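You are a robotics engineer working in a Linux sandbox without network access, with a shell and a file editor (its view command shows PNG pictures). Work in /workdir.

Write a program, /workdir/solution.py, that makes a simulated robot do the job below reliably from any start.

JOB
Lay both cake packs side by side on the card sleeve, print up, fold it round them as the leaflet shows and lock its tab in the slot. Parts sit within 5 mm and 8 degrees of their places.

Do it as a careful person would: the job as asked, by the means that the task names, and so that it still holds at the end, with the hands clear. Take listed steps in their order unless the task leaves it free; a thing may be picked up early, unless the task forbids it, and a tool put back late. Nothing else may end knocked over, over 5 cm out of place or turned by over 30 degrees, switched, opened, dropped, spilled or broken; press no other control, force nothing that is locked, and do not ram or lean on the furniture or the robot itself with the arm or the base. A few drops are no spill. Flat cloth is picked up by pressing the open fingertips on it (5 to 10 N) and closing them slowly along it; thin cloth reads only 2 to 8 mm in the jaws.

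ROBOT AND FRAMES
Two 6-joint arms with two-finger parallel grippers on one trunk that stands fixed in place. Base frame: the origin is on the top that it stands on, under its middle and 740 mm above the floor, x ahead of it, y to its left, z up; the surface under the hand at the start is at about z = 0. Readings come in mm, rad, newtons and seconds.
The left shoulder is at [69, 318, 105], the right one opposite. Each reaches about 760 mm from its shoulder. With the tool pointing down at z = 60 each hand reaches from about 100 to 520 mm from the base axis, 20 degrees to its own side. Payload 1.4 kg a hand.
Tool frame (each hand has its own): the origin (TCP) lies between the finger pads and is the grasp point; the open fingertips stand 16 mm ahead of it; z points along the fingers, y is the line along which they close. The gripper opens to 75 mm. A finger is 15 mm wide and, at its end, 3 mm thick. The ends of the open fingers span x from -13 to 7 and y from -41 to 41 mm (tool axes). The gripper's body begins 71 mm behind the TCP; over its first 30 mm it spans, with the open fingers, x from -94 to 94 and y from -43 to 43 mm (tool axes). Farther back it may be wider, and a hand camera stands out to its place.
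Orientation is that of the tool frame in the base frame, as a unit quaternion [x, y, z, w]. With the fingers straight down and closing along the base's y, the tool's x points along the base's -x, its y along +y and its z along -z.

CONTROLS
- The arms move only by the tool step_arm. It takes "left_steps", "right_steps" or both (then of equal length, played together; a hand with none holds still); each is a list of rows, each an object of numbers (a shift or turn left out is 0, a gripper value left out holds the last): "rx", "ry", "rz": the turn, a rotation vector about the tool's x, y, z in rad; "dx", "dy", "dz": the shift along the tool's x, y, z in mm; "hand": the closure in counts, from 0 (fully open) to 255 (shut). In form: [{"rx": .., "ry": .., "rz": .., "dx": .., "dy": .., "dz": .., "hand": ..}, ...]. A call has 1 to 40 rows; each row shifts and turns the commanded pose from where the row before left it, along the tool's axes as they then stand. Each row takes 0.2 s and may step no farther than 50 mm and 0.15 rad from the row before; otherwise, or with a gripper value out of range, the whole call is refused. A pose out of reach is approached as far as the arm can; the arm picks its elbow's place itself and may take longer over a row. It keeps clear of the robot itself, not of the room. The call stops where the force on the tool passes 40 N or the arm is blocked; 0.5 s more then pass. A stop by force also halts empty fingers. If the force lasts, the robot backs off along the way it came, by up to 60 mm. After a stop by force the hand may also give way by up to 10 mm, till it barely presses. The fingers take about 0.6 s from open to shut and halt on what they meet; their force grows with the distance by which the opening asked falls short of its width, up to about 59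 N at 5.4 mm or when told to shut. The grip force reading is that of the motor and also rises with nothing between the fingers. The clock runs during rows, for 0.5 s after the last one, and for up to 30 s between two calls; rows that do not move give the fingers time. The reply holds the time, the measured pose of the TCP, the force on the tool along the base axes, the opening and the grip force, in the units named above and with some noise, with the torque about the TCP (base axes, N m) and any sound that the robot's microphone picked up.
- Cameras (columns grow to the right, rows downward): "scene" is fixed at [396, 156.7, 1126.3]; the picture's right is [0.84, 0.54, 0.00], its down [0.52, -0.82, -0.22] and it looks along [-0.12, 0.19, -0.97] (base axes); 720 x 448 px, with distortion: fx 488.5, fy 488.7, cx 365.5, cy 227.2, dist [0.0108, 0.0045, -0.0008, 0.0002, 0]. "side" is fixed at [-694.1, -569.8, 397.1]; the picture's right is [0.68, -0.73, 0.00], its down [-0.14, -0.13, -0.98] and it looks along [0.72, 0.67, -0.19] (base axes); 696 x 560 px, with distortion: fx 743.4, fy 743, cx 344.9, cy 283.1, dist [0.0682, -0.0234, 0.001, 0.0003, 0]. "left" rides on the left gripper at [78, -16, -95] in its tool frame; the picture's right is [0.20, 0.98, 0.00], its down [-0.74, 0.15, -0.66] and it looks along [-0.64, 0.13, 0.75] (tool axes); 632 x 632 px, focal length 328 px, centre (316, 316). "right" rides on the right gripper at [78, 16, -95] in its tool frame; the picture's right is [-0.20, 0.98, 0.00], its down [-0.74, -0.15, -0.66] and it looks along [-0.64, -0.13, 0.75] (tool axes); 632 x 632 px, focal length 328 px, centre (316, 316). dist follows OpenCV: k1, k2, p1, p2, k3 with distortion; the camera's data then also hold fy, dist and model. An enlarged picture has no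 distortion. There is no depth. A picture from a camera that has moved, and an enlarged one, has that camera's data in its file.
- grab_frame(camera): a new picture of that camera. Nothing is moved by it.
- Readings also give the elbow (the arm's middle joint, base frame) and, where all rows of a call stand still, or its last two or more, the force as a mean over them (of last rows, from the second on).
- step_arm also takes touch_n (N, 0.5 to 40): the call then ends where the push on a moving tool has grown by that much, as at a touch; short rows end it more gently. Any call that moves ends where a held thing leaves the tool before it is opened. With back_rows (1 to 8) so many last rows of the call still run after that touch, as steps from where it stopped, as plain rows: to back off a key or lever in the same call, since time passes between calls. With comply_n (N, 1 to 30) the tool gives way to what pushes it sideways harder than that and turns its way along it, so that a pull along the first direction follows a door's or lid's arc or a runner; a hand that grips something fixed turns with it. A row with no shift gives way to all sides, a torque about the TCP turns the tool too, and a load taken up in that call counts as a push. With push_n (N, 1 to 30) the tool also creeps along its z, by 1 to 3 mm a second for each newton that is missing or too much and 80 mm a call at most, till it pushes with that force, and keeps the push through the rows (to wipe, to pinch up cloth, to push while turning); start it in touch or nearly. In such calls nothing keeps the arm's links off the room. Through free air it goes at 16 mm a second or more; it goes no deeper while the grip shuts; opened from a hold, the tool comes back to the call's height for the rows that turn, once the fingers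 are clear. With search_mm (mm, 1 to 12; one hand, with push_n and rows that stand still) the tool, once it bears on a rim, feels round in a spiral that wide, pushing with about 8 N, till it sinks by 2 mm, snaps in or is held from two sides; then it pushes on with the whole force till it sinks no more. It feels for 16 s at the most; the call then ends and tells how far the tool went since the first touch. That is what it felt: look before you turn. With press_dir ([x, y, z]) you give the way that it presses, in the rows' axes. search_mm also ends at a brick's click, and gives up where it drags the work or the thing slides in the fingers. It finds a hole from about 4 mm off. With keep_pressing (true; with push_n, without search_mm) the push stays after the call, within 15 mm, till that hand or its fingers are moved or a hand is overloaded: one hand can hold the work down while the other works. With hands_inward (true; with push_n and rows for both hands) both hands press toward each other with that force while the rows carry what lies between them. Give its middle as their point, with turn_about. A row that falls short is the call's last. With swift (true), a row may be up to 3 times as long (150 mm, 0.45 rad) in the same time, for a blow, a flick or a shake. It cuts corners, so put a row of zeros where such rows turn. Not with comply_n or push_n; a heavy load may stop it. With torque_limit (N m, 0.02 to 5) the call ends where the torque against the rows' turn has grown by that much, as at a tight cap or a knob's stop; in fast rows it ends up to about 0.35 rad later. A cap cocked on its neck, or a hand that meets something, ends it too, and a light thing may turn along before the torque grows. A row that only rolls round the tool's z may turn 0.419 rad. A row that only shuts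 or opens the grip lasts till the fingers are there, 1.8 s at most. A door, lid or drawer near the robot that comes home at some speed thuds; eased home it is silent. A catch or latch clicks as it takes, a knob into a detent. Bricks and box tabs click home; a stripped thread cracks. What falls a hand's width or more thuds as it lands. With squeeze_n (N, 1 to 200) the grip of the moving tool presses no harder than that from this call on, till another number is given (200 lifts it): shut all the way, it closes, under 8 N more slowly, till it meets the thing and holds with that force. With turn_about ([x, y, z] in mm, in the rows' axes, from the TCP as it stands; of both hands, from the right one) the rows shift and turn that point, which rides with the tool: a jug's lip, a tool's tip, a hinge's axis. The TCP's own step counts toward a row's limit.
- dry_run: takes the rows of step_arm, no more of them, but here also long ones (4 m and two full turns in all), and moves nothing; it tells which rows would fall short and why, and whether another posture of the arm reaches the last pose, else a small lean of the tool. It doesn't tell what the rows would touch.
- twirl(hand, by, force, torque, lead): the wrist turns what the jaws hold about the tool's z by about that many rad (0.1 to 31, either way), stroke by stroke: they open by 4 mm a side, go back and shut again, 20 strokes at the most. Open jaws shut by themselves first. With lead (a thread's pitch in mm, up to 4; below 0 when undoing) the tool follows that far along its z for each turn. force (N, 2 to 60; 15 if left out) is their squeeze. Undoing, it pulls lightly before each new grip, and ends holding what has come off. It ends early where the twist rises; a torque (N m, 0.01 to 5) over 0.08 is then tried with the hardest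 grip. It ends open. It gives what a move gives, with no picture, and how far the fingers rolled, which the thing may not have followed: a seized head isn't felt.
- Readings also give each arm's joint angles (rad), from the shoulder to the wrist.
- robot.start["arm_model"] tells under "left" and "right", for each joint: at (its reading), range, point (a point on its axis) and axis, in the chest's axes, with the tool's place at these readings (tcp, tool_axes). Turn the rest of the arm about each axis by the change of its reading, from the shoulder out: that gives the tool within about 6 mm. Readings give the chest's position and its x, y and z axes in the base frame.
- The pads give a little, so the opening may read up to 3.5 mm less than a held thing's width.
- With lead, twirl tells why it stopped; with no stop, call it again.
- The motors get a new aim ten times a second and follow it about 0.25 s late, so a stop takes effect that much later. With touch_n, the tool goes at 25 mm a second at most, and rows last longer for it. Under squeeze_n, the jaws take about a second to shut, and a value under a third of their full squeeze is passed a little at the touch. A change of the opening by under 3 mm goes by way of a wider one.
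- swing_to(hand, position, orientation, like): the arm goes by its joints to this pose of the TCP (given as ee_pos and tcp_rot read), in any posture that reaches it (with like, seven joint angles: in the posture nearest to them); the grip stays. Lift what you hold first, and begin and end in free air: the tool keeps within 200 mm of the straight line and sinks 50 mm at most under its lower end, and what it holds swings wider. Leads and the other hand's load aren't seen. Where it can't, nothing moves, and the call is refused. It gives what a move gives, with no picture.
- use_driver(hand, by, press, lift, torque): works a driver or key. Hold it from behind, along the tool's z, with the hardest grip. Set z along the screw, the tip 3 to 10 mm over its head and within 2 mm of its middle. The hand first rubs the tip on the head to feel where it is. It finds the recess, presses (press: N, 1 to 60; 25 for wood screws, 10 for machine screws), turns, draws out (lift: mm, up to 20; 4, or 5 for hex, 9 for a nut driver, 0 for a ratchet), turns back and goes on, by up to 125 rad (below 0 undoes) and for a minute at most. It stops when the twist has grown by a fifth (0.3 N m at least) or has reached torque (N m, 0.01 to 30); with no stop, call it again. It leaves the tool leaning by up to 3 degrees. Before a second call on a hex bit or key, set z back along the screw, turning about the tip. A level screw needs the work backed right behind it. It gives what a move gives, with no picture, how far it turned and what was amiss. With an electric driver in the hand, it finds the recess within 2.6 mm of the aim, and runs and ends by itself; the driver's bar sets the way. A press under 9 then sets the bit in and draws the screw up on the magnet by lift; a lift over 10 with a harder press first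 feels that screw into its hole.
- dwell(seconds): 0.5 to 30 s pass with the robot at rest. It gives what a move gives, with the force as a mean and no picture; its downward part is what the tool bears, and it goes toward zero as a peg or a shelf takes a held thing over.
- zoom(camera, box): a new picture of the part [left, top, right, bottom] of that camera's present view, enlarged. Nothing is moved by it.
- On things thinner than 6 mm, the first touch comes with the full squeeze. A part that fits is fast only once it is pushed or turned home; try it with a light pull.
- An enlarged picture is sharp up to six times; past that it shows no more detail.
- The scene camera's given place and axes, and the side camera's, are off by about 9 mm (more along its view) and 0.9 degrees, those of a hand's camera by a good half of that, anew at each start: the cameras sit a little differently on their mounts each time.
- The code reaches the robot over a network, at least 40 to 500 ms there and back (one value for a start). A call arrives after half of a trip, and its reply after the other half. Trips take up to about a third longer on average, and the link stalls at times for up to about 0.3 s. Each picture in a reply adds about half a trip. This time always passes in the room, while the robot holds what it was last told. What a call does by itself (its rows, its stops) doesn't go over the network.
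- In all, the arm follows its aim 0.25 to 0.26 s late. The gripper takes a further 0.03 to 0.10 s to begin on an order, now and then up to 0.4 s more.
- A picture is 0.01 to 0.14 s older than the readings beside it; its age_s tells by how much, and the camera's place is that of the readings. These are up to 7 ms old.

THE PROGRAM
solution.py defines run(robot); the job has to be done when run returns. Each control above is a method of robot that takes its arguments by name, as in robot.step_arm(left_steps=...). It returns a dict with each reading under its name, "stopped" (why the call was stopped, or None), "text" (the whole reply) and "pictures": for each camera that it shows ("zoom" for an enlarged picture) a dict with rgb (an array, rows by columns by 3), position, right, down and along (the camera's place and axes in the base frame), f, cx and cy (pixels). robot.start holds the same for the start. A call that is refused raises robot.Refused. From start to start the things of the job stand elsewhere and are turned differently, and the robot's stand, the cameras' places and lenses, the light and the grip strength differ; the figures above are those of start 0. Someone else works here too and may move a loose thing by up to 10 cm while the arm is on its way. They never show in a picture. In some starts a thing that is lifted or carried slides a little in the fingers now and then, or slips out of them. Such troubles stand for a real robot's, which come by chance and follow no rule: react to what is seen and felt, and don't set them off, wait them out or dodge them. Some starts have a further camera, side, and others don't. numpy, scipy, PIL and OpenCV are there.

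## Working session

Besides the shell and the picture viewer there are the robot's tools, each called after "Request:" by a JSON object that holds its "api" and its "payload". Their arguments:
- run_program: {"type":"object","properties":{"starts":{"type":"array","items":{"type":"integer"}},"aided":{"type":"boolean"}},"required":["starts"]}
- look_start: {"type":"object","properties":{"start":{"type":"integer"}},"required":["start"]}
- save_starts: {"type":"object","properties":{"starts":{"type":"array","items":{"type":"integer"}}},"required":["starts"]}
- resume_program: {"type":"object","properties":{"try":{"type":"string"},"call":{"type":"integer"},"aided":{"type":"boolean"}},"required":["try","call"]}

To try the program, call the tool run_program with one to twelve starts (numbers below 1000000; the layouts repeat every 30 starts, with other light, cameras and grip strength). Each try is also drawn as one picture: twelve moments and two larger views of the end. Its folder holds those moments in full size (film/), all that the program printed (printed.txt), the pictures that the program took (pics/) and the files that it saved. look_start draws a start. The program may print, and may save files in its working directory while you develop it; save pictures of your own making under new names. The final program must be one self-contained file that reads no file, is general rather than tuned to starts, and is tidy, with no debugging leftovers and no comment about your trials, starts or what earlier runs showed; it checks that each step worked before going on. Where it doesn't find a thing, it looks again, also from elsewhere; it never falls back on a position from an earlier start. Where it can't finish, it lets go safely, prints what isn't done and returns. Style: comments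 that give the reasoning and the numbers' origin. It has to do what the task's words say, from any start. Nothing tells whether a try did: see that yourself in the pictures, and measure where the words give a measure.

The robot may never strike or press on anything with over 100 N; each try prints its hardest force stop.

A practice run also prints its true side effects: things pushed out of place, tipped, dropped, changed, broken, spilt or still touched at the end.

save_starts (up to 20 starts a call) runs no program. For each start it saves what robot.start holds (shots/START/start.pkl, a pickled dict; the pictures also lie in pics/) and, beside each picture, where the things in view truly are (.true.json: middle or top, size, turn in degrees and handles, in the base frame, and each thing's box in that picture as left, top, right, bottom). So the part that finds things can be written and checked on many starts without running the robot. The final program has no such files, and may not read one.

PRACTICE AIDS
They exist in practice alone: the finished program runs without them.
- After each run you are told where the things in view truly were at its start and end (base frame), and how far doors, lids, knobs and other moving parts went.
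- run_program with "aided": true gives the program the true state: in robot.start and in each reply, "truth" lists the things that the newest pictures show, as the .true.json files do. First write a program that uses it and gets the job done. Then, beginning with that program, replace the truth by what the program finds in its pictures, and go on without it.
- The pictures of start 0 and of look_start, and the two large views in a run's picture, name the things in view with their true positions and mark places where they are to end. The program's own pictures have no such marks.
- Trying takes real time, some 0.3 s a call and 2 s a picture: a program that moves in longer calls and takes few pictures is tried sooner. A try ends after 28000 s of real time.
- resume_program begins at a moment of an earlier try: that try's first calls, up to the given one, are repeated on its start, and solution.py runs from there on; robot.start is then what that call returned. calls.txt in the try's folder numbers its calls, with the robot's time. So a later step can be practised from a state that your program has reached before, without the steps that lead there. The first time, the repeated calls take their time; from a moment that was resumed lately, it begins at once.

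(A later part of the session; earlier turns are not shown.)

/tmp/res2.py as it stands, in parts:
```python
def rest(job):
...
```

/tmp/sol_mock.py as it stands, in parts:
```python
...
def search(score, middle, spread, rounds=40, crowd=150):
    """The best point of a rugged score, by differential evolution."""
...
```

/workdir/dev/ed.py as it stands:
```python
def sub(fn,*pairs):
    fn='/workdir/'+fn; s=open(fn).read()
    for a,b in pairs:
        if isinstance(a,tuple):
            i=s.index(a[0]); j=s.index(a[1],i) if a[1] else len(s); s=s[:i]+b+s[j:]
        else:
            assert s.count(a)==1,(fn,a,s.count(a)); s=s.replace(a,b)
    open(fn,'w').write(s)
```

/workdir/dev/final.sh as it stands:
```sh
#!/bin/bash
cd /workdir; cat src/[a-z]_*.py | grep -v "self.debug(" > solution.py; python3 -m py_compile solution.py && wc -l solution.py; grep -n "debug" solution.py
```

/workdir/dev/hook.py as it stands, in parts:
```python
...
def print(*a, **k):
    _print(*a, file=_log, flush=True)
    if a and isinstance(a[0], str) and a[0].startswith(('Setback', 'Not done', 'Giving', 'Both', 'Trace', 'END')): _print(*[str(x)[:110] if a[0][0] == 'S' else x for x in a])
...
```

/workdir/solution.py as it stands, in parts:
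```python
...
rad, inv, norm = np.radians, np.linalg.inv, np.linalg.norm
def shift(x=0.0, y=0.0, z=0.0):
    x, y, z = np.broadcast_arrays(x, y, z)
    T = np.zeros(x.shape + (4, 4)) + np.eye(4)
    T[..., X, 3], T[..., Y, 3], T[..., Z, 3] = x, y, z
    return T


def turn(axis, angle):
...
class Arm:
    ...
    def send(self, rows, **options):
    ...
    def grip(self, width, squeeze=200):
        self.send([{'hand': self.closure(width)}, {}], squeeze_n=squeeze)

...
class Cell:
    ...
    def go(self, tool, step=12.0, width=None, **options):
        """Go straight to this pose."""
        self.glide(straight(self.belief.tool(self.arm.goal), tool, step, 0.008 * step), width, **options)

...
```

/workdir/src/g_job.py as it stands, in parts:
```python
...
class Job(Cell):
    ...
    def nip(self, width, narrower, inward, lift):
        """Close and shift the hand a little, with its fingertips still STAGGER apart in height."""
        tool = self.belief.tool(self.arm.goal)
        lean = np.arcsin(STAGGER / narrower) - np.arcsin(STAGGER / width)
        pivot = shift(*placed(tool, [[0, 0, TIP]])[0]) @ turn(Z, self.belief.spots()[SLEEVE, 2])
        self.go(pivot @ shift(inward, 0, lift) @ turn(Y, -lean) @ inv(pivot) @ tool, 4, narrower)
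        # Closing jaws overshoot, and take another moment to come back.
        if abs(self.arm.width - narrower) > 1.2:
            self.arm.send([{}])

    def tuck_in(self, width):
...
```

```bash
cd /workdir; python3 - <<'EOF'
import sys; sys.path.insert(0,'dev')
from ed import sub
sub('src/g_job.py',
("""        self.go(pivot @ shift(inward, 0, lift) @ turn(Y, -lean) @ inv(pivot) @ tool, 4, narrower)
        # Closing jaws overshoot, and take another moment to come back.
        if abs(self.arm.width - narrower) > 1.2:
            self.arm.send([{}])
""","""        self.go(pivot @ shift(inward, 0, lift) @ turn(Y, -lean) @ inv(pivot) @ tool, 4)
        # Jaws that touch the card hunt about their aim. A row of their own lasts till they rest.
        if narrower != width:
            self.arm.grip(narrower)
"""))
EOF
bash dev/final.sh; cp solution.py bak/final_087.py
```

```text
2219 solution.py
```

Request:
{"api": "run_program", "payload": {"starts": [246,247,248,249,250,251,252,253,254,255,256,257]}}

```text
start 246: the program ran to its end; ended at 514 s after 277 calls; force stops 0; side effects: none; picture: runs/087_start246/film.png
truly, at the start (base frame, mm): card sleeve middle [128.0, 173.0, 1.0], turned 151.0 degrees; cake pack middle [243.0, 302.0, 20.0], turned 51.0 degrees; cake pack middle [396.0, 431.0, 20.0], turned 111.0 degrees; twin pack leaflet middle [428.0, 34.0, 133.0], turned -130.0 degrees; card sleeve top panel middle [-10.0, 249.0, 1.0], turned to -0.0 degrees (shut 90.0, open 0.0); card sleeve tab wall middle [-75.0, 285.0, 8.0], turned to 20.0 degrees (shut 90.0, open 0.0); card sleeve side wall middle [55.0, 213.0, 1.0], turned to -0.0 degrees (shut 90.0, open 0.0)
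truly, at the end (base frame, mm): card sleeve middle [416.0, 448.0, 1.0], turned 116.0 degrees; cake pack middle [423.0, 434.0, 22.0], turned 26.0 degrees; cake pack middle [401.0, 479.0, 22.0], turned -154.0 degrees; twin pack leaflet middle [428.0, 34.0, 133.0], turned -130.0 degrees; card sleeve tab wall middle [435.0, 409.0, 23.0], turned to 85.0 degrees (shut 90.0, open 0.0); card sleeve top panel middle [411.0, 458.0, 44.0], turned to 95.7 degrees (shut 90.0, open 0.0); card sleeve side wall middle [388.0, 505.0, 23.0], turned to 84.1 degrees (shut 90.0, open 0.0)
truly, parts that move: card sleeve top panel turns from 90 (shut) to 0 (open) degrees: -0 at the start, -0.3 to 95.7 on the way, 95.7 at the end; card sleeve tab wall turns from 90 (shut) to 0 (open) degrees: 20 at the start, 19.5 to 141.4 on the way, 85 at the end; card sleeve side wall turns from 90 (shut) to 0 (open) degrees: -0 at the start, -0 to 94.4 on the way, 84.1 at the end
Setback: left hand out of reach, approached as far as the arm can: row 13 (row 13: the arm would meet the robot's body; short by 13.0 mm and 0.035 rad)
Setback: left hand out of reach, approached as far as the arm can: row 5 (row 5: the arm would meet the robot's body; short by 3.0 mm and 0.052 rad)
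Setback: left hand out of reach, approached as far as the arm can: row 3 (row 3: the arm would meet the robot's body; short by 0.0 mm and 0.07 rad)
Setback: left hand out of reach, approached as far as the arm can: row 2 (row 2: the arm would meet the robot's body; short by 2.0 mm and 0.052 rad)
Setback: left hand out of reach, approached as far as the arm can: row 2 (row 2: the arm would meet the robot's body; short by 2.0 mm and 0.07 rad)
Both packs are in the sleeve, and its tab is locked.

start 247: the program ran to its end; ended at 539 s after 264 calls; force stops 0; side effects: none; picture: runs/087_start247/film.png
truly, at the start (base frame, mm): card sleeve middle [228.0, 298.0, 1.0], turned -139.0 degrees; cake pack middle [355.0, 376.0, 20.0], turned -132.0 degrees; cake pack middle [304.0, 477.0, 20.0], turned 171.0 degrees; card sleeve side wall middle [166.0, 244.0, 1.0], turned to -0.0 degrees (shut 90.0, open 0.0); card sleeve top panel middle [109.0, 194.0, 1.0], turned to -0.0 degrees (shut 90.0, open 0.0); twin pack leaflet middle [455.0, 112.0, 133.0], turned -140.0 degrees; card sleeve tab wall middle [54.0, 146.0, 8.0], turned to 20.0 degrees (shut 90.0, open 0.0)
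truly, at the end (base frame, mm): card sleeve middle [443.0, 498.0, 1.0], turned 124.0 degrees; cake pack middle [426.0, 525.0, 22.0], turned -146.0 degrees; cake pack middle [453.0, 483.0, 22.0], turned -146.0 degrees; card sleeve side wall middle [408.0, 549.0, 23.0], turned to 87.0 degrees (shut 90.0, open 0.0); card sleeve top panel middle [438.0, 506.0, 45.0], turned to 92.8 degrees (shut 90.0, open 0.0); card sleeve tab wall middle [468.0, 461.0, 23.0], turned to 88.4 degrees (shut 90.0, open 0.0); twin pack leaflet middle [455.0, 112.0, 133.0], turned -140.0 degrees
truly, parts that move: card sleeve side wall turns from 90 (shut) to 0 (open) degrees: -0 at the start, -0.1 to 95.7 on the way, 87 at the end; card sleeve top panel turns from 90 (shut) to 0 (open) degrees: -0 at the start, -0.3 to 92.8 on the way, 92.8 at the end; card sleeve tab wall turns from 90 (shut) to 0 (open) degrees: 20 at the start, 19.5 to 139.8 on the way, 88.4 at the end
Both packs are in the sleeve, and its tab is locked.

start 248: the program ran to its end; ended at 433 s after 241 calls; force stops 1, the hardest at 40 N; side effects: none; picture: runs/087_start248/film.png
truly, at the start (base frame, mm): card sleeve middle [200.0, 241.0, 1.0], turned -107.0 degrees; cake pack middle [395.0, 307.0, 20.0], turned 55.0 degrees; cake pack middle [434.0, 450.0, 20.0], turned 152.0 degrees; card sleeve tab wall middle [132.0, 20.0, 8.0], turned to 20.0 degrees (shut 90.0, open 0.0); twin pack leaflet middle [438.0, 64.0, 133.0], turned -147.0 degrees; card sleeve side wall middle [176.0, 162.0, 1.0], turned to -0.0 degrees (shut 90.0, open 0.0); card sleeve top panel middle [153.0, 90.0, 1.0], turned to -0.0 degrees (shut 90.0, open 0.0)
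truly, at the end (base frame, mm): card sleeve middle [398.0, 470.0, 1.0], turned 125.0 degrees; cake pack middle [377.0, 497.0, 22.0], turned 36.0 degrees; cake pack middle [408.0, 458.0, 22.0], turned -144.0 degrees; card sleeve tab wall middle [423.0, 434.0, 23.0], turned to 83.3 degrees (shut 90.0, open 0.0); card sleeve top panel middle [391.0, 479.0, 44.0], turned to 95.8 degrees (shut 90.0, open 0.0); card sleeve side wall middle [361.0, 521.0, 23.0], turned to 84.1 degrees (shut 90.0, open 0.0); twin pack leaflet middle [438.0, 64.0, 133.0], turned -147.0 degrees
truly, parts that move: card sleeve tab wall turns from 90 (shut) to 0 (open) degrees: 20 at the start, 19.4 to 141.4 on the way, 83.3 at the end; card sleeve side wall turns from 90 (shut) to 0 (open) degrees: -0 at the start, -0 to 95.7 on the way, 84.1 at the end; card sleeve top panel turns from 90 (shut) to 0 (open) degrees: -0 at the start, -0.4 to 95.8 on the way, 95.8 at the end
Setback: stopped in row 18 (left hand): the force on the tool passed its limit at 40 N (the readings are from after the stop); the commanded pose is now the measured one
Both packs are in the sleeve, and its tab is locked.

start 249: the program ran to its end; ended at 307 s after 167 calls; force stops 0; side effects: none; picture: runs/087_start249/film.png
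truly, at the start (base frame, mm): card sleeve middle [246.0, 214.0, 1.0], turned 110.0 degrees; cake pack middle [336.0, 496.0, 20.0], turned -83.0 degrees; cake pack middle [422.0, 401.0, 20.0], turned 33.0 degrees; card sleeve tab wall middle [167.0, 431.0, 8.0], turned to 20.0 degrees (shut 90.0, open 0.0); card sleeve top panel middle [192.0, 362.0, 1.0], turned to -0.0 degrees (shut 90.0, open 0.0); card sleeve side wall middle [218.0, 292.0, 1.0], turned to -0.0 degrees (shut 90.0, open 0.0); twin pack leaflet middle [456.0, 87.0, 133.0], turned -135.0 degrees
truly, at the end (base frame, mm): card sleeve middle [364.0, 417.0, 1.0], turned 116.0 degrees; cake pack middle [349.0, 445.0, 22.0], turned 25.0 degrees; cake pack middle [373.0, 401.0, 22.0], turned 25.0 degrees; twin pack leaflet middle [456.0, 87.0, 133.0], turned -135.0 degrees; card sleeve tab wall middle [384.0, 376.0, 23.0], turned to 87.7 degrees (shut 90.0, open 0.0); card sleeve top panel middle [361.0, 425.0, 44.0], turned to 91.9 degrees (shut 90.0, open 0.0); card sleeve side wall middle [338.0, 472.0, 23.0], turned to 88.1 degrees (shut 90.0, open 0.0)
truly, parts that move: card sleeve tab wall turns from 90 (shut) to 0 (open) degrees: 20 at the start, 19.9 to 141.8 on the way, 87.7 at the end; card sleeve top panel turns from 90 (shut) to 0 (open) degrees: -0 at the start, -0.1 to 91.9 on the way, 91.9 at the end; card sleeve side wall turns from 90 (shut) to 0 (open) degrees: -0 at the start, -0 to 94.3 on the way, 88.1 at the end
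Both packs are in the sleeve, and its tab is locked.

start 250: the program ran to its end; ended at 468 s after 223 calls; force stops 0; side effects: none; picture: runs/087_start250/film.png
truly, at the start (base frame, mm): card sleeve middle [264.0, 242.0, 1.0], turned -121.0 degrees; cake pack middle [182.0, 392.0, 20.0], turned 175.0 degrees; cake pack middle [377.0, 577.0, 20.0], turned 57.0 degrees; twin pack leaflet middle [372.0, 39.0, 133.0], turned -122.0 degrees; card sleeve tab wall middle [145.0, 44.0, 8.0], turned to 20.0 degrees (shut 90.0, open 0.0); card sleeve top panel middle [183.0, 107.0, 1.0], turned to -0.0 degrees (shut 90.0, open 0.0)
truly, at the end (base frame, mm): card sleeve middle [439.0, 525.0, 1.0], turned 131.0 degrees; cake pack middle [451.0, 510.0, 22.0], turned -139.0 degrees; cake pack middle [418.0, 547.0, 22.0], turned 41.0 degrees; card sleeve top panel middle [434.0, 531.0, 44.0], turned to 91.5 degrees (shut 90.0, open 0.0); card sleeve tab wall middle [469.0, 490.0, 23.0], turned to 89.4 degrees (shut 90.0, open 0.0); card sleeve side wall middle [400.0, 572.0, 23.0], turned to 88.4 degrees (shut 90.0, open 0.0); twin pack leaflet middle [372.0, 39.0, 133.0], turned -122.0 degrees
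truly, parts that move: card sleeve tab wall turns from 90 (shut) to 0 (open) degrees: 20 at the start, 19.6 to 140.4 on the way, 89.4 at the end; card sleeve top panel turns from 90 (shut) to 0 (open) degrees: -0 at the start, -0.1 to 91.5 on the way, 91.5 at the end; card sleeve side wall turns from 90 (shut) to 0 (open) degrees: -0 at the start, -0 to 95.7 on the way, 88.4 at the end
Both packs are in the sleeve, and its tab is locked.

start 251: the program ran to its end; ended at 596 s after 281 calls; force stops 1, the hardest at 40 N; side effects: none; picture: runs/087_start251/film.png
truly, at the start (base frame, mm): card sleeve middle [201.0, 391.0, 1.0], turned -87.0 degrees; cake pack middle [434.0, 418.0, 20.0], turned 125.0 degrees; cake pack middle [571.0, 410.0, 20.0], turned -53.0 degrees; card sleeve side wall middle [205.0, 309.0, 1.0], turned to -0.0 degrees (shut 90.0, open 0.0); twin pack leaflet middle [324.0, 27.0, 133.0], turned -130.0 degrees; card sleeve top panel middle [209.0, 233.0, 1.0], turned to -0.0 degrees (shut 90.0, open 0.0); card sleeve tab wall middle [212.0, 160.0, 8.0], turned to 20.0 degrees (shut 90.0, open 0.0)
truly, at the end (base frame, mm): card sleeve middle [419.0, 524.0, 1.0], turned 124.0 degrees; cake pack middle [428.0, 510.0, 22.0], turned -146.0 degrees; cake pack middle [400.0, 551.0, 22.0], turned 34.0 degrees; card sleeve side wall middle [384.0, 576.0, 23.0], turned to 85.6 degrees (shut 90.0, open 0.0); card sleeve top panel middle [413.0, 533.0, 44.0], turned to 94.2 degrees (shut 90.0, open 0.0); card sleeve tab wall middle [444.0, 487.0, 23.0], turned to 86.7 degrees (shut 90.0, open 0.0); twin pack leaflet middle [324.0, 27.0, 133.0], turned -130.0 degrees
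truly, parts that move: card sleeve side wall turns from 90 (shut) to 0 (open) degrees: -0 at the start, -0.2 to 94.7 on the way, 85.6 at the end; card sleeve top panel turns from 90 (shut) to 0 (open) degrees: -0 at the start, -0.1 to 94.2 on the way, 94.2 at the end; card sleeve tab wall turns from 90 (shut) to 0 (open) degrees: 20 at the start, 19.5 to 142.1 on the way, 86.7 at the end
Setback: stopped in row 17 (left hand): the force on the tool passed its limit at 40 N (the readings are from after the stop); the commanded pose is now the measured one
Setback: stopped in row 3 (left hand): the held thing left the tool; the commanded pose is now the measured one
Setback: stopped in row 18 (left hand): the held thing left the tool; the commanded pose is now the measured one
Setback: stopped in row 9 (left hand): the held thing left the tool; the commanded pose is now the measured one
Both packs are in the sleeve, and its tab is locked.

start 252: the program ran to its end; ended at 393 s after 205 calls; force stops 0; side effects: none; picture: runs/087_start252/film.png
truly, at the start (base frame, mm): card sleeve middle [225.0, 228.0, 1.0], turned -155.0 degrees; cake pack middle [374.0, 334.0, 20.0], turned -141.0 degrees; cake pack middle [353.0, 557.0, 20.0], turned -180.0 degrees; twin pack leaflet middle [422.0, 89.0, 133.0], turned -117.0 degrees; card sleeve side wall middle [150.0, 193.0, 1.0], turned to -0.0 degrees (shut 90.0, open 0.0); card sleeve top panel middle [82.0, 161.0, 1.0], turned to -0.0 degrees (shut 90.0, open 0.0)
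truly, at the end (base frame, mm): card sleeve middle [390.0, 484.0, 1.0], turned 123.0 degrees; cake pack middle [400.0, 468.0, 22.0], turned -147.0 degrees; cake pack middle [371.0, 509.0, 22.0], turned -147.0 degrees; card sleeve tab wall middle [415.0, 446.0, 23.0], turned to 88.5 degrees (shut 90.0, open 0.0); card sleeve top panel middle [386.0, 491.0, 44.0], turned to 92.0 degrees (shut 90.0, open 0.0); card sleeve side wall middle [357.0, 535.0, 23.0], turned to 87.9 degrees (shut 90.0, open 0.0); twin pack leaflet middle [422.0, 89.0, 133.0], turned -117.0 degrees
truly, parts that move: card sleeve side wall turns from 90 (shut) to 0 (open) degrees: -0 at the start, -0 to 94.5 on the way, 87.9 at the end; card sleeve top panel turns from 90 (shut) to 0 (open) degrees: -0 at the start, -0.2 to 92 on the way, 92 at the end; card sleeve tab wall turns from 90 (shut) to 0 (open) degrees: 20 at the start, 19.6 to 139.9 on the way, 88.5 at the end
Both packs are in the sleeve, and its tab is locked.

start 253: the program ran to its end; ended at 449 s after 227 calls; force stops 0; side effects: none; picture: runs/087_start253/film.png
truly, at the start (base frame, mm): card sleeve middle [237.0, 332.0, 1.0], turned -143.0 degrees; cake pack middle [342.0, 441.0, 20.0], turned 118.0 degrees; cake pack middle [431.0, 338.0, 20.0], turned -102.0 degrees; card sleeve side wall middle [171.0, 283.0, 1.0], turned to -0.0 degrees (shut 90.0, open 0.0); twin pack leaflet middle [292.0, 51.0, 133.0], turned -140.0 degrees; card sleeve top panel middle [111.0, 238.0, 1.0], turned to -0.0 degrees (shut 90.0, open 0.0); card sleeve tab wall middle [52.0, 194.0, 8.0], turned to 20.0 degrees (shut 90.0, open 0.0)
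truly, at the end (base frame, mm): card sleeve middle [425.0, 504.0, 1.0], turned 124.0 degrees; cake pack middle [407.0, 529.0, 22.0], turned -146.0 degrees; cake pack middle [437.0, 489.0, 22.0], turned 34.0 degrees; card sleeve top panel middle [421.0, 511.0, 45.0], turned to 91.3 degrees (shut 90.0, open 0.0); card sleeve side wall middle [391.0, 555.0, 23.0], turned to 88.5 degrees (shut 90.0, open 0.0); card sleeve tab wall middle [450.0, 467.0, 23.0], turned to 89.8 degrees (shut 90.0, open 0.0); twin pack leaflet middle [292.0, 51.0, 133.0], turned -140.0 degrees
truly, parts that move: card sleeve side wall turns from 90 (shut) to 0 (open) degrees: -0 at the start, -0.1 to 95.8 on the way, 88.5 at the end; card sleeve top panel turns from 90 (shut) to 0 (open) degrees: -0 at the start, -0.1 to 91.3 on the way, 91.3 at the end; card sleeve tab wall turns from 90 (shut) to 0 (open) degrees: 20 at the start, 19.4 to 140.4 on the way, 89.8 at the end
Both packs are in the sleeve, and its tab is locked.

start 254: the program ran to its end; ended at 542 s after 254 calls; force stops 0; side effects: none; picture: runs/087_start254/film.png
truly, at the start (base frame, mm): card sleeve middle [101.0, 138.0, 1.0], turned -120.0 degrees; cake pack middle [265.0, 219.0, 20.0], turned -147.0 degrees; cake pack middle [272.0, 417.0, 20.0], turned -161.0 degrees; twin pack leaflet middle [257.0, -39.0, 133.0], turned -138.0 degrees; card sleeve tab wall middle [-16.0, -61.0, 8.0], turned to 20.0 degrees (shut 90.0, open 0.0); card sleeve top panel middle [21.0, 3.0, 1.0], turned to -0.0 degrees (shut 90.0, open 0.0); card sleeve side wall middle [59.0, 67.0, 1.0], turned to -0.0 degrees (shut 90.0, open 0.0)
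truly, at the end (base frame, mm): card sleeve middle [386.0, 446.0, 1.0], turned 128.0 degrees; cake pack middle [395.0, 433.0, 22.0], turned -142.0 degrees; cake pack middle [366.0, 474.0, 22.0], turned -142.0 degrees; card sleeve tab wall middle [414.0, 411.0, 23.0], turned to 81.7 degrees (shut 90.0, open 0.0); twin pack leaflet middle [257.0, -39.0, 133.0], turned -138.0 degrees; card sleeve top panel middle [379.0, 455.0, 44.0], turned to 97.0 degrees (shut 90.0, open 0.0); card sleeve side wall middle [347.0, 495.0, 23.0], turned to 83.0 degrees (shut 90.0, open 0.0)
truly, parts that move: card sleeve tab wall turns from 90 (shut) to 0 (open) degrees: 20 at the start, 19.6 to 141.8 on the way, 81.7 at the end; card sleeve top panel turns from 90 (shut) to 0 (open) degrees: -0 at the start, -0.3 to 97 on the way, 97 at the end; card sleeve side wall turns from 90 (shut) to 0 (open) degrees: -0 at the start, -0 to 95.6 on the way, 83 at the end
Setback: left hand out of reach, approached as far as the arm can: row 13 (row 13: the arm would meet the robot's body; short by 4.0 mm and 0.017 rad)
Both packs are in the sleeve, and its tab is locked.

start 255: the program ran to its end; ended at 421 s after 228 calls; force stops 0; side effects: none; picture: runs/087_start255/film.png
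truly, at the start (base frame, mm): card sleeve middle [227.0, 326.0, 1.0], turned -158.0 degrees; cake pack middle [307.0, 492.0, 20.0], turned -89.0 degrees; cake pack middle [528.0, 436.0, 20.0], turned 62.0 degrees; card sleeve side wall middle [151.0, 295.0, 1.0], turned to -0.0 degrees (shut 90.0, open 0.0); card sleeve top panel middle [81.0, 266.0, 1.0], turned to -0.0 degrees (shut 90.0, open 0.0); card sleeve tab wall middle [13.0, 238.0, 8.0], turned to 20.0 degrees (shut 90.0, open 0.0); twin pack leaflet middle [342.0, 126.0, 133.0], turned -136.0 degrees
truly, at the end (base frame, mm): card sleeve middle [440.0, 545.0, 1.0], turned 134.0 degrees; cake pack middle [417.0, 569.0, 22.0], turned -136.0 degrees; cake pack middle [451.0, 533.0, 22.0], turned 44.0 degrees; card sleeve side wall middle [397.0, 590.0, 23.0], turned to 86.1 degrees (shut 90.0, open 0.0); card sleeve top panel middle [433.0, 552.0, 44.0], turned to 93.8 degrees (shut 90.0, open 0.0); card sleeve tab wall middle [471.0, 513.0, 23.0], turned to 87.5 degrees (shut 90.0, open 0.0); twin pack leaflet middle [342.0, 126.0, 133.0], turned -136.0 degrees
truly, parts that move: card sleeve side wall turns from 90 (shut) to 0 (open) degrees: -0 at the start, -0 to 95.7 on the way, 86.1 at the end; card sleeve top panel turns from 90 (shut) to 0 (open) degrees: -0 at the start, -0.4 to 93.8 on the way, 93.8 at the end; card sleeve tab wall turns from 90 (shut) to 0 (open) degrees: 20 at the start, 19.8 to 141.5 on the way, 87.5 at the end
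Both packs are in the sleeve, and its tab is locked.

start 256: the program ran to its end; ended at 402 s after 216 calls; force stops 0; side effects: none; picture: runs/087_start256/film.png
truly, at the start (base frame, mm): card sleeve middle [266.0, 244.0, 1.0], turned -150.0 degrees; cake pack middle [323.0, 477.0, 20.0], turned -58.0 degrees; cake pack middle [594.0, 417.0, 20.0], turned 93.0 degrees; twin pack leaflet middle [459.0, 61.0, 133.0], turned -121.0 degrees; card sleeve side wall middle [195.0, 203.0, 1.0], turned to -0.0 degrees (shut 90.0, open 0.0); card sleeve top panel middle [129.0, 166.0, 1.0], turned to -0.0 degrees (shut 90.0, open 0.0); card sleeve tab wall middle [65.0, 129.0, 8.0], turned to 20.0 degrees (shut 90.0, open 0.0)
truly, at the end (base frame, mm): card sleeve middle [373.0, 407.0, 1.0], turned 115.0 degrees; cake pack middle [358.0, 436.0, 22.0], turned -155.0 degrees; cake pack middle [379.0, 391.0, 22.0], turned 25.0 degrees; twin pack leaflet middle [459.0, 61.0, 133.0], turned -121.0 degrees; card sleeve tab wall middle [392.0, 367.0, 24.0], turned to 88.5 degrees (shut 90.0, open 0.0); card sleeve top panel middle [369.0, 415.0, 45.0], turned to 92.8 degrees (shut 90.0, open 0.0); card sleeve side wall middle [347.0, 463.0, 23.0], turned to 86.9 degrees (shut 90.0, open 0.0)
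truly, parts that move: card sleeve side wall turns from 90 (shut) to 0 (open) degrees: -0 at the start, -0.1 to 95.7 on the way, 86.9 at the end; card sleeve top panel turns from 90 (shut) to 0 (open) degrees: -0 at the start, -0.1 to 92.8 on the way, 92.8 at the end; card sleeve tab wall turns from 90 (shut) to 0 (open) degrees: 20 at the start, 19.5 to 141.7 on the way, 88.5 at the end
Both packs are in the sleeve, and its tab is locked.

start 257: the program ran to its end; ended at 520 s after 297 calls; force stops 0; side effects: none; picture: runs/087_start257/film.png
truly, at the start (base frame, mm): card sleeve middle [226.0, 260.0, 1.0], turned -108.0 degrees; cake pack middle [271.0, 432.0, 20.0], turned 108.0 degrees; cake pack middle [411.0, 528.0, 20.0], turned -11.0 degrees; card sleeve tab wall middle [154.0, 40.0, 8.0], turned to 20.0 degrees (shut 90.0, open 0.0); twin pack leaflet middle [433.0, 90.0, 133.0], turned -144.0 degrees; card sleeve side wall middle [200.0, 182.0, 1.0], turned to -0.0 degrees (shut 90.0, open 0.0); card sleeve top panel middle [177.0, 110.0, 1.0], turned to -0.0 degrees (shut 90.0, open 0.0)
truly, at the end (base frame, mm): card sleeve middle [451.0, 502.0, 1.0], turned 123.0 degrees; cake pack middle [433.0, 527.0, 22.0], turned 33.0 degrees; cake pack middle [461.0, 486.0, 22.0], turned 33.0 degrees; twin pack leaflet middle [433.0, 90.0, 133.0], turned -144.0 degrees; card sleeve tab wall middle [476.0, 464.0, 23.0], turned to 88.9 degrees (shut 90.0, open 0.0); card sleeve top panel middle [446.0, 509.0, 44.0], turned to 91.8 degrees (shut 90.0, open 0.0); card sleeve side wall middle [417.0, 554.0, 23.0], turned to 88.2 degrees (shut 90.0, open 0.0)
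truly, parts that move: card sleeve tab wall turns from 90 (shut) to 0 (open) degrees: 20 at the start, 19.3 to 142.4 on the way, 88.9 at the end; card sleeve side wall turns from 90 (shut) to 0 (open) degrees: -0 at the start, -0.1 to 95.7 on the way, 88.2 at the end; card sleeve top panel turns from 90 (shut) to 0 (open) degrees: -0 at the start, -0 to 91.8 on the way, 91.8 at the end
Both packs are in the sleeve, and its tab is locked.
```

```bash
cd /workdir; cat dev/presses.py | head -30; cat > dev/presses2.py <<'EOF'
import glob,re,sys,numpy as np
R=[]
for d in sorted(sum((glob.glob(p) for p in sys.argv[1:]),[])):
    try: L=[l for l in open(d+'/log.txt') if 'dbg tab' in l or 'dbg missed' in l or 'heard: click' in l or '< tuck' in l or 'Setback' in l]
    except FileNotFoundError: continue
    for a,b in zip(L,L[1:]):
        if 'dbg tab' in a and ('missed' in b or 'click' in b):
            try:
                v=[float(x) for x in re.search(r"dbg tab \[([^]]*)\]",a).group(1).split()]; t=[float(x) for x in re.search(r"true \[([^]]*)\]",a).group(1).split()]
            except Exception: continue
            after=re.search(r"true \[([^]]*)\]",b).group(1) if 'missed' in b else ''
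            R.append((t[0],v[0],t[1],'click' in b,after))
R.sort()
print(' '.join(f"{r[0]:.1f}/{r[1]:.1f}{'' if r[3] else 'X['+' '.join(r[4].split())+']'}" for r in R))
print('bias',np.mean([r[0]-r[1] for r in R]),np.std([r[0]-r[1] for r in R]))
EOF
python3 dev/presses2.py 'runs/07[0-9]_start*' 'runs/06[0-9]_start*'; grep -n -i "lip" src/*.py | grep -v slip | grep -v clip
```

```text
import sys,re,numpy as np
R=[]
for d in sys.argv[1:]:
    try: L=open(d+'/log.txt').read().split('\n')
    except: continue
    prev=None
    for l in L:
        m=re.match(r'(\d+) dbg tab \[([^\]]*)\] true \[([^\]]*)\].* w([\d.]+) .*f\[([^\]]*)\](.*)',l)
        if m:
            x,z,aim=map(float,m[2].split()); tx,tz=map(float,m[3].split()); f=list(map(int,m[5].split(',')))
            prev=(x,z,tx,tz,f[0]) if z<7.5 and abs(aim-x)<.8 and z>1.8 else None
        m=re.search(r'f\[(\d+), (\d+), (\d+)\]',l)
        if prev and m and ('dbg missed' in l or '< tuck_in' in l):
            f=np.radians(np.cumsum(list(map(int,m.groups())))); ex=60.5+np.cos(f)@[43.6,106.9,44]
            R.append(prev+('missed' in l,ex,int(m[1]),int(m[3])-int(m[1]))); prev=None
R=np.array(R,float); np.set_printoptions(precision=1,suppress=True)
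print(len(R),'presses, missed',R[:,5].sum(),'true-belief x',(R[:,2]-R[:,0]).mean(),(R[:,2]-R[:,0]).std())
for lo,hi in [(-49,-46.7),(-46.7,-46.3),(-46.3,-45.9),(-45.9,-45.5),(-45.5,-43)]:
    k=(R[:,0]>=lo)&(R[:,0]<hi); ok=k&(R[:,5]==0)
    print(lo,hi,k.sum(),'missed',R[k,5].sum(),'drift',np.round([(R[k,6]-R[k,2]).mean(),(R[k,6]-R[k,2]).std()],1),'tab-side',R[ok,8])
for lo,hi in [(0,3.5),(3.5,4.5),(4.5,5.5),(5.5,6.5),(6.5,7.5)]:
    k=(R[:,1]>=lo)&(R[:,1]<hi); print('z',lo,hi,k.sum(),'missed',R[k,5].sum(), 'dside',(R[k,7]-R[k,4]))
print(R[R[:,5]==1])
-55.0/-46.9X[-55. 2.2] -54.3/-54.5 -52.8/-53.2 -50.6/-50.9 -50.3/-50.9 -49.9/-50.3 -49.4/-50.0 -49.3/-49.4 -49.1/-49.0 -48.3/-48.7 -48.1/-46.5X[-48.2 2.] -47.8/-48.4X[-48.1 1.8] -47.7/-48.1 -47.5/-48.3 -47.5/-47.6 -47.3/-47.4 -47.1/-47.9 -47.1/-47.5 -47.0/-47.6 -47.0/-47.4 -47.0/-47.0 -46.9/-47.1 -46.9/-46.8X[-47.9 1.9] -46.8/-47.0 -46.6/-47.1 -46.6/-46.9 -46.6/-46.2 -46.5/-47.0 -46.5/-46.9 -46.5/-46.8X[-47.7 1.9] -46.5/-46.8X[-48.1 1.8] -46.4/-47.0 -46.4/-47.0 -46.4/-46.8X[-47.7 1.9] -46.4/-46.5 -46.4/-46.2 -46.3/-46.8 -46.3/-46.7 -46.3/-46.7 -46.3/-46.7 -46.3/-46.5 -46.3/-46.4 -46.3/-46.4 -46.2/-46.8 -46.2/-46.7 -46.2/-46.7 -46.2/-46.7 -46.2/-46.7 -46.2/-46.5 -46.2/-46.3 -46.2/-45.6 -46.1/-46.7 -46.1/-46.5 -46.1/-46.4 -46.1/-46.4 -46.1/-46.3 -46.1/-46.3 -46.1/-46.2 -46.0/-46.5X[-45. 1.9] -46.0/-46.5 -46.0/-46.4 -45.9/-46.6 -45.9/-46.3 -45.9/-46.3 -45.9/-46.3 -45.9/-46.3X[-45.3 2.1] -45.9/-46.3 -45.8/-46.5 -45.8/-46.4 -45.8/-46.3 -45.8/-46.2 -45.8/-46.2 -45.8/-46.0 -45.8/-45.9 -45.7/-46.6 -45.7/-46.6 -45.7/-46.2 -45.7/-45.9 -45.7/-45.8 -45.6/-46.3 -45.6/-46.2 -45.6/-46.2 -45.6/-46.1 -45.6/-46.1 -45.6/-45.9 -45.6/-45.9 -45.5/-46.2X[-45. 2.] -45.5/-46.1X[-44.3 2.] -45.5/-46.1X[-44.7 2.1] -45.5/-45.5 -45.5/-45.5 -45.4/-45.9X[-45.4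 2.2] -45.4/-45.7 -45.3/-45.6 -45.1/-45.9 -45.1/-45.7 -45.1/-45.5 -45.1/-45.5 -45.1/-45.2X[-45. 2.1] -45.0/-45.8 -44.9/-45.6X[-45. 2.] -44.9/-45.4 -44.8/-45.3X[-45.3 2.] -44.6/-45.1 -43.7/-43.8
bias 0.2780952380952381 0.8810146696125793
src/g_job.py:248:        # Seen from beyond, the pack's glossy side mirrors the lip. So the camera stays just over
src/g_job.py:249:        # its top, 33 mm from the sleeve's middle, from where the lip still shows.
src/g_job.py:419:                # While it is far off, it stays high enough not to catch on the lip.
src/g_job.py:471:        # clears the lip. The other comes down beyond the tab wall's hinge and bends that square.
```

```bash
cd /workdir; ls bak | tail -20; cmp solution.py bak/final_087.py && echo is087; diff bak/final_080.py bak/final_087.py; wc -l solution.py
```

```text
final_075.py
final_080.py
final_087.py
solution_045.py
src_075
src_079
src_080
src_1430
src_1530
src_1800
src_1900
src_2010
src_2130
src_2215
src_A2
src_B
src_C
is087
2054,2057c2054,2057
<         self.go(pivot @ shift(inward, 0, lift) @ turn(Y, -lean) @ inv(pivot) @ tool, 4, narrower)
<         # Closing jaws overshoot, and take another moment to come back.
<         if abs(self.arm.width - narrower) > 1.2:
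<             self.arm.send([{}])
---
>         self.go(pivot @ shift(inward, 0, lift) @ turn(Y, -lean) @ inv(pivot) @ tool, 4)
>         # Jaws that touch the card hunt about their aim. A row of their own lasts till they rest.
>         if narrower != width:
>             self.arm.grip(narrower)
2219 solution.py
```

```bash
cd /workdir; cat dev/final.sh; ls src; grep -n "^def \|^class " solution.py
```

```text
#!/bin/bash
cd /workdir; cat src/[a-z]_*.py | grep -v "self.debug(" > solution.py; python3 -m py_compile solution.py && wc -l solution.py; grep -n "debug" solution.py
a_geometry.py
b_things.py
c_belief.py
d_plans.py
e_motion.py
f_cell.py
g_job.py
22:class Setback(Exception):
32:def shift(x=0.0, y=0.0, z=0.0):
39:def turn(axis, angle):
48:def flat(spot):
54:def spot_of(T):
58:def pose(v):
66:def vector_of(T):
70:def placed(T, points):
75:def wrapped(angle, period=2 * np.pi):
79:def grid(*axes):
83:def box_distance(points, half):
89:def straight(A, B, step=15.0, angle=0.1):
96:def between(waypoints, steps):
103:def search(score, middle, spread, rounds=40, crowd=150):
134:def arm_base(side):
138:def links(q, side):
148:def joints_for(tool, side):
166:def bearing(q, side, force):
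174:def slack(q):
218:def panel_frames(folds):
228:def leaflet_distance(points, leaflet):
239:class Picture:
306:def on_table(xy, height=0.0):
310:def softened(mask, pixels=1.5):
314:def leaflet_blot(picture, camera, leaflet):
318:def gripper_blot(picture, mount, width):
326:def find_leaflet(picture, camera, near=None):
360:def table_votes(picture, camera, leaflet, standing):
379:class Table:
409:def find_oblong(picture, camera, colour, size, ignored):
437:def slot_showing(picture, camera, sleeve):
448:def fingertip(picture, near):
469:def first_hit(boxes, eye, points):
486:def edge_points():
500:class Outline:
564:class Belief:
842:def hand_at(x, z, lean=90.0, tilt=0.0, camera=1, y=0.0, finger=0.0):
853:def on_panel(folds, panel, along, off=0.0):
879:def pinch_tilt(camera, side):
884:def lock_poses(camera, tilt):
891:def fold_poses(camera, side):
903:def grips():
915:def presses(places, yaws, tilts, height=CARD):
941:class Room:
1104:def sleeve_to_pack(sleeves, packs):
1110:class Slides:
1251:def pose_read(reply, name):
1260:class Arm:
1375:class Cell:
1691:class Job(Cell):
2199:def run(robot):
```

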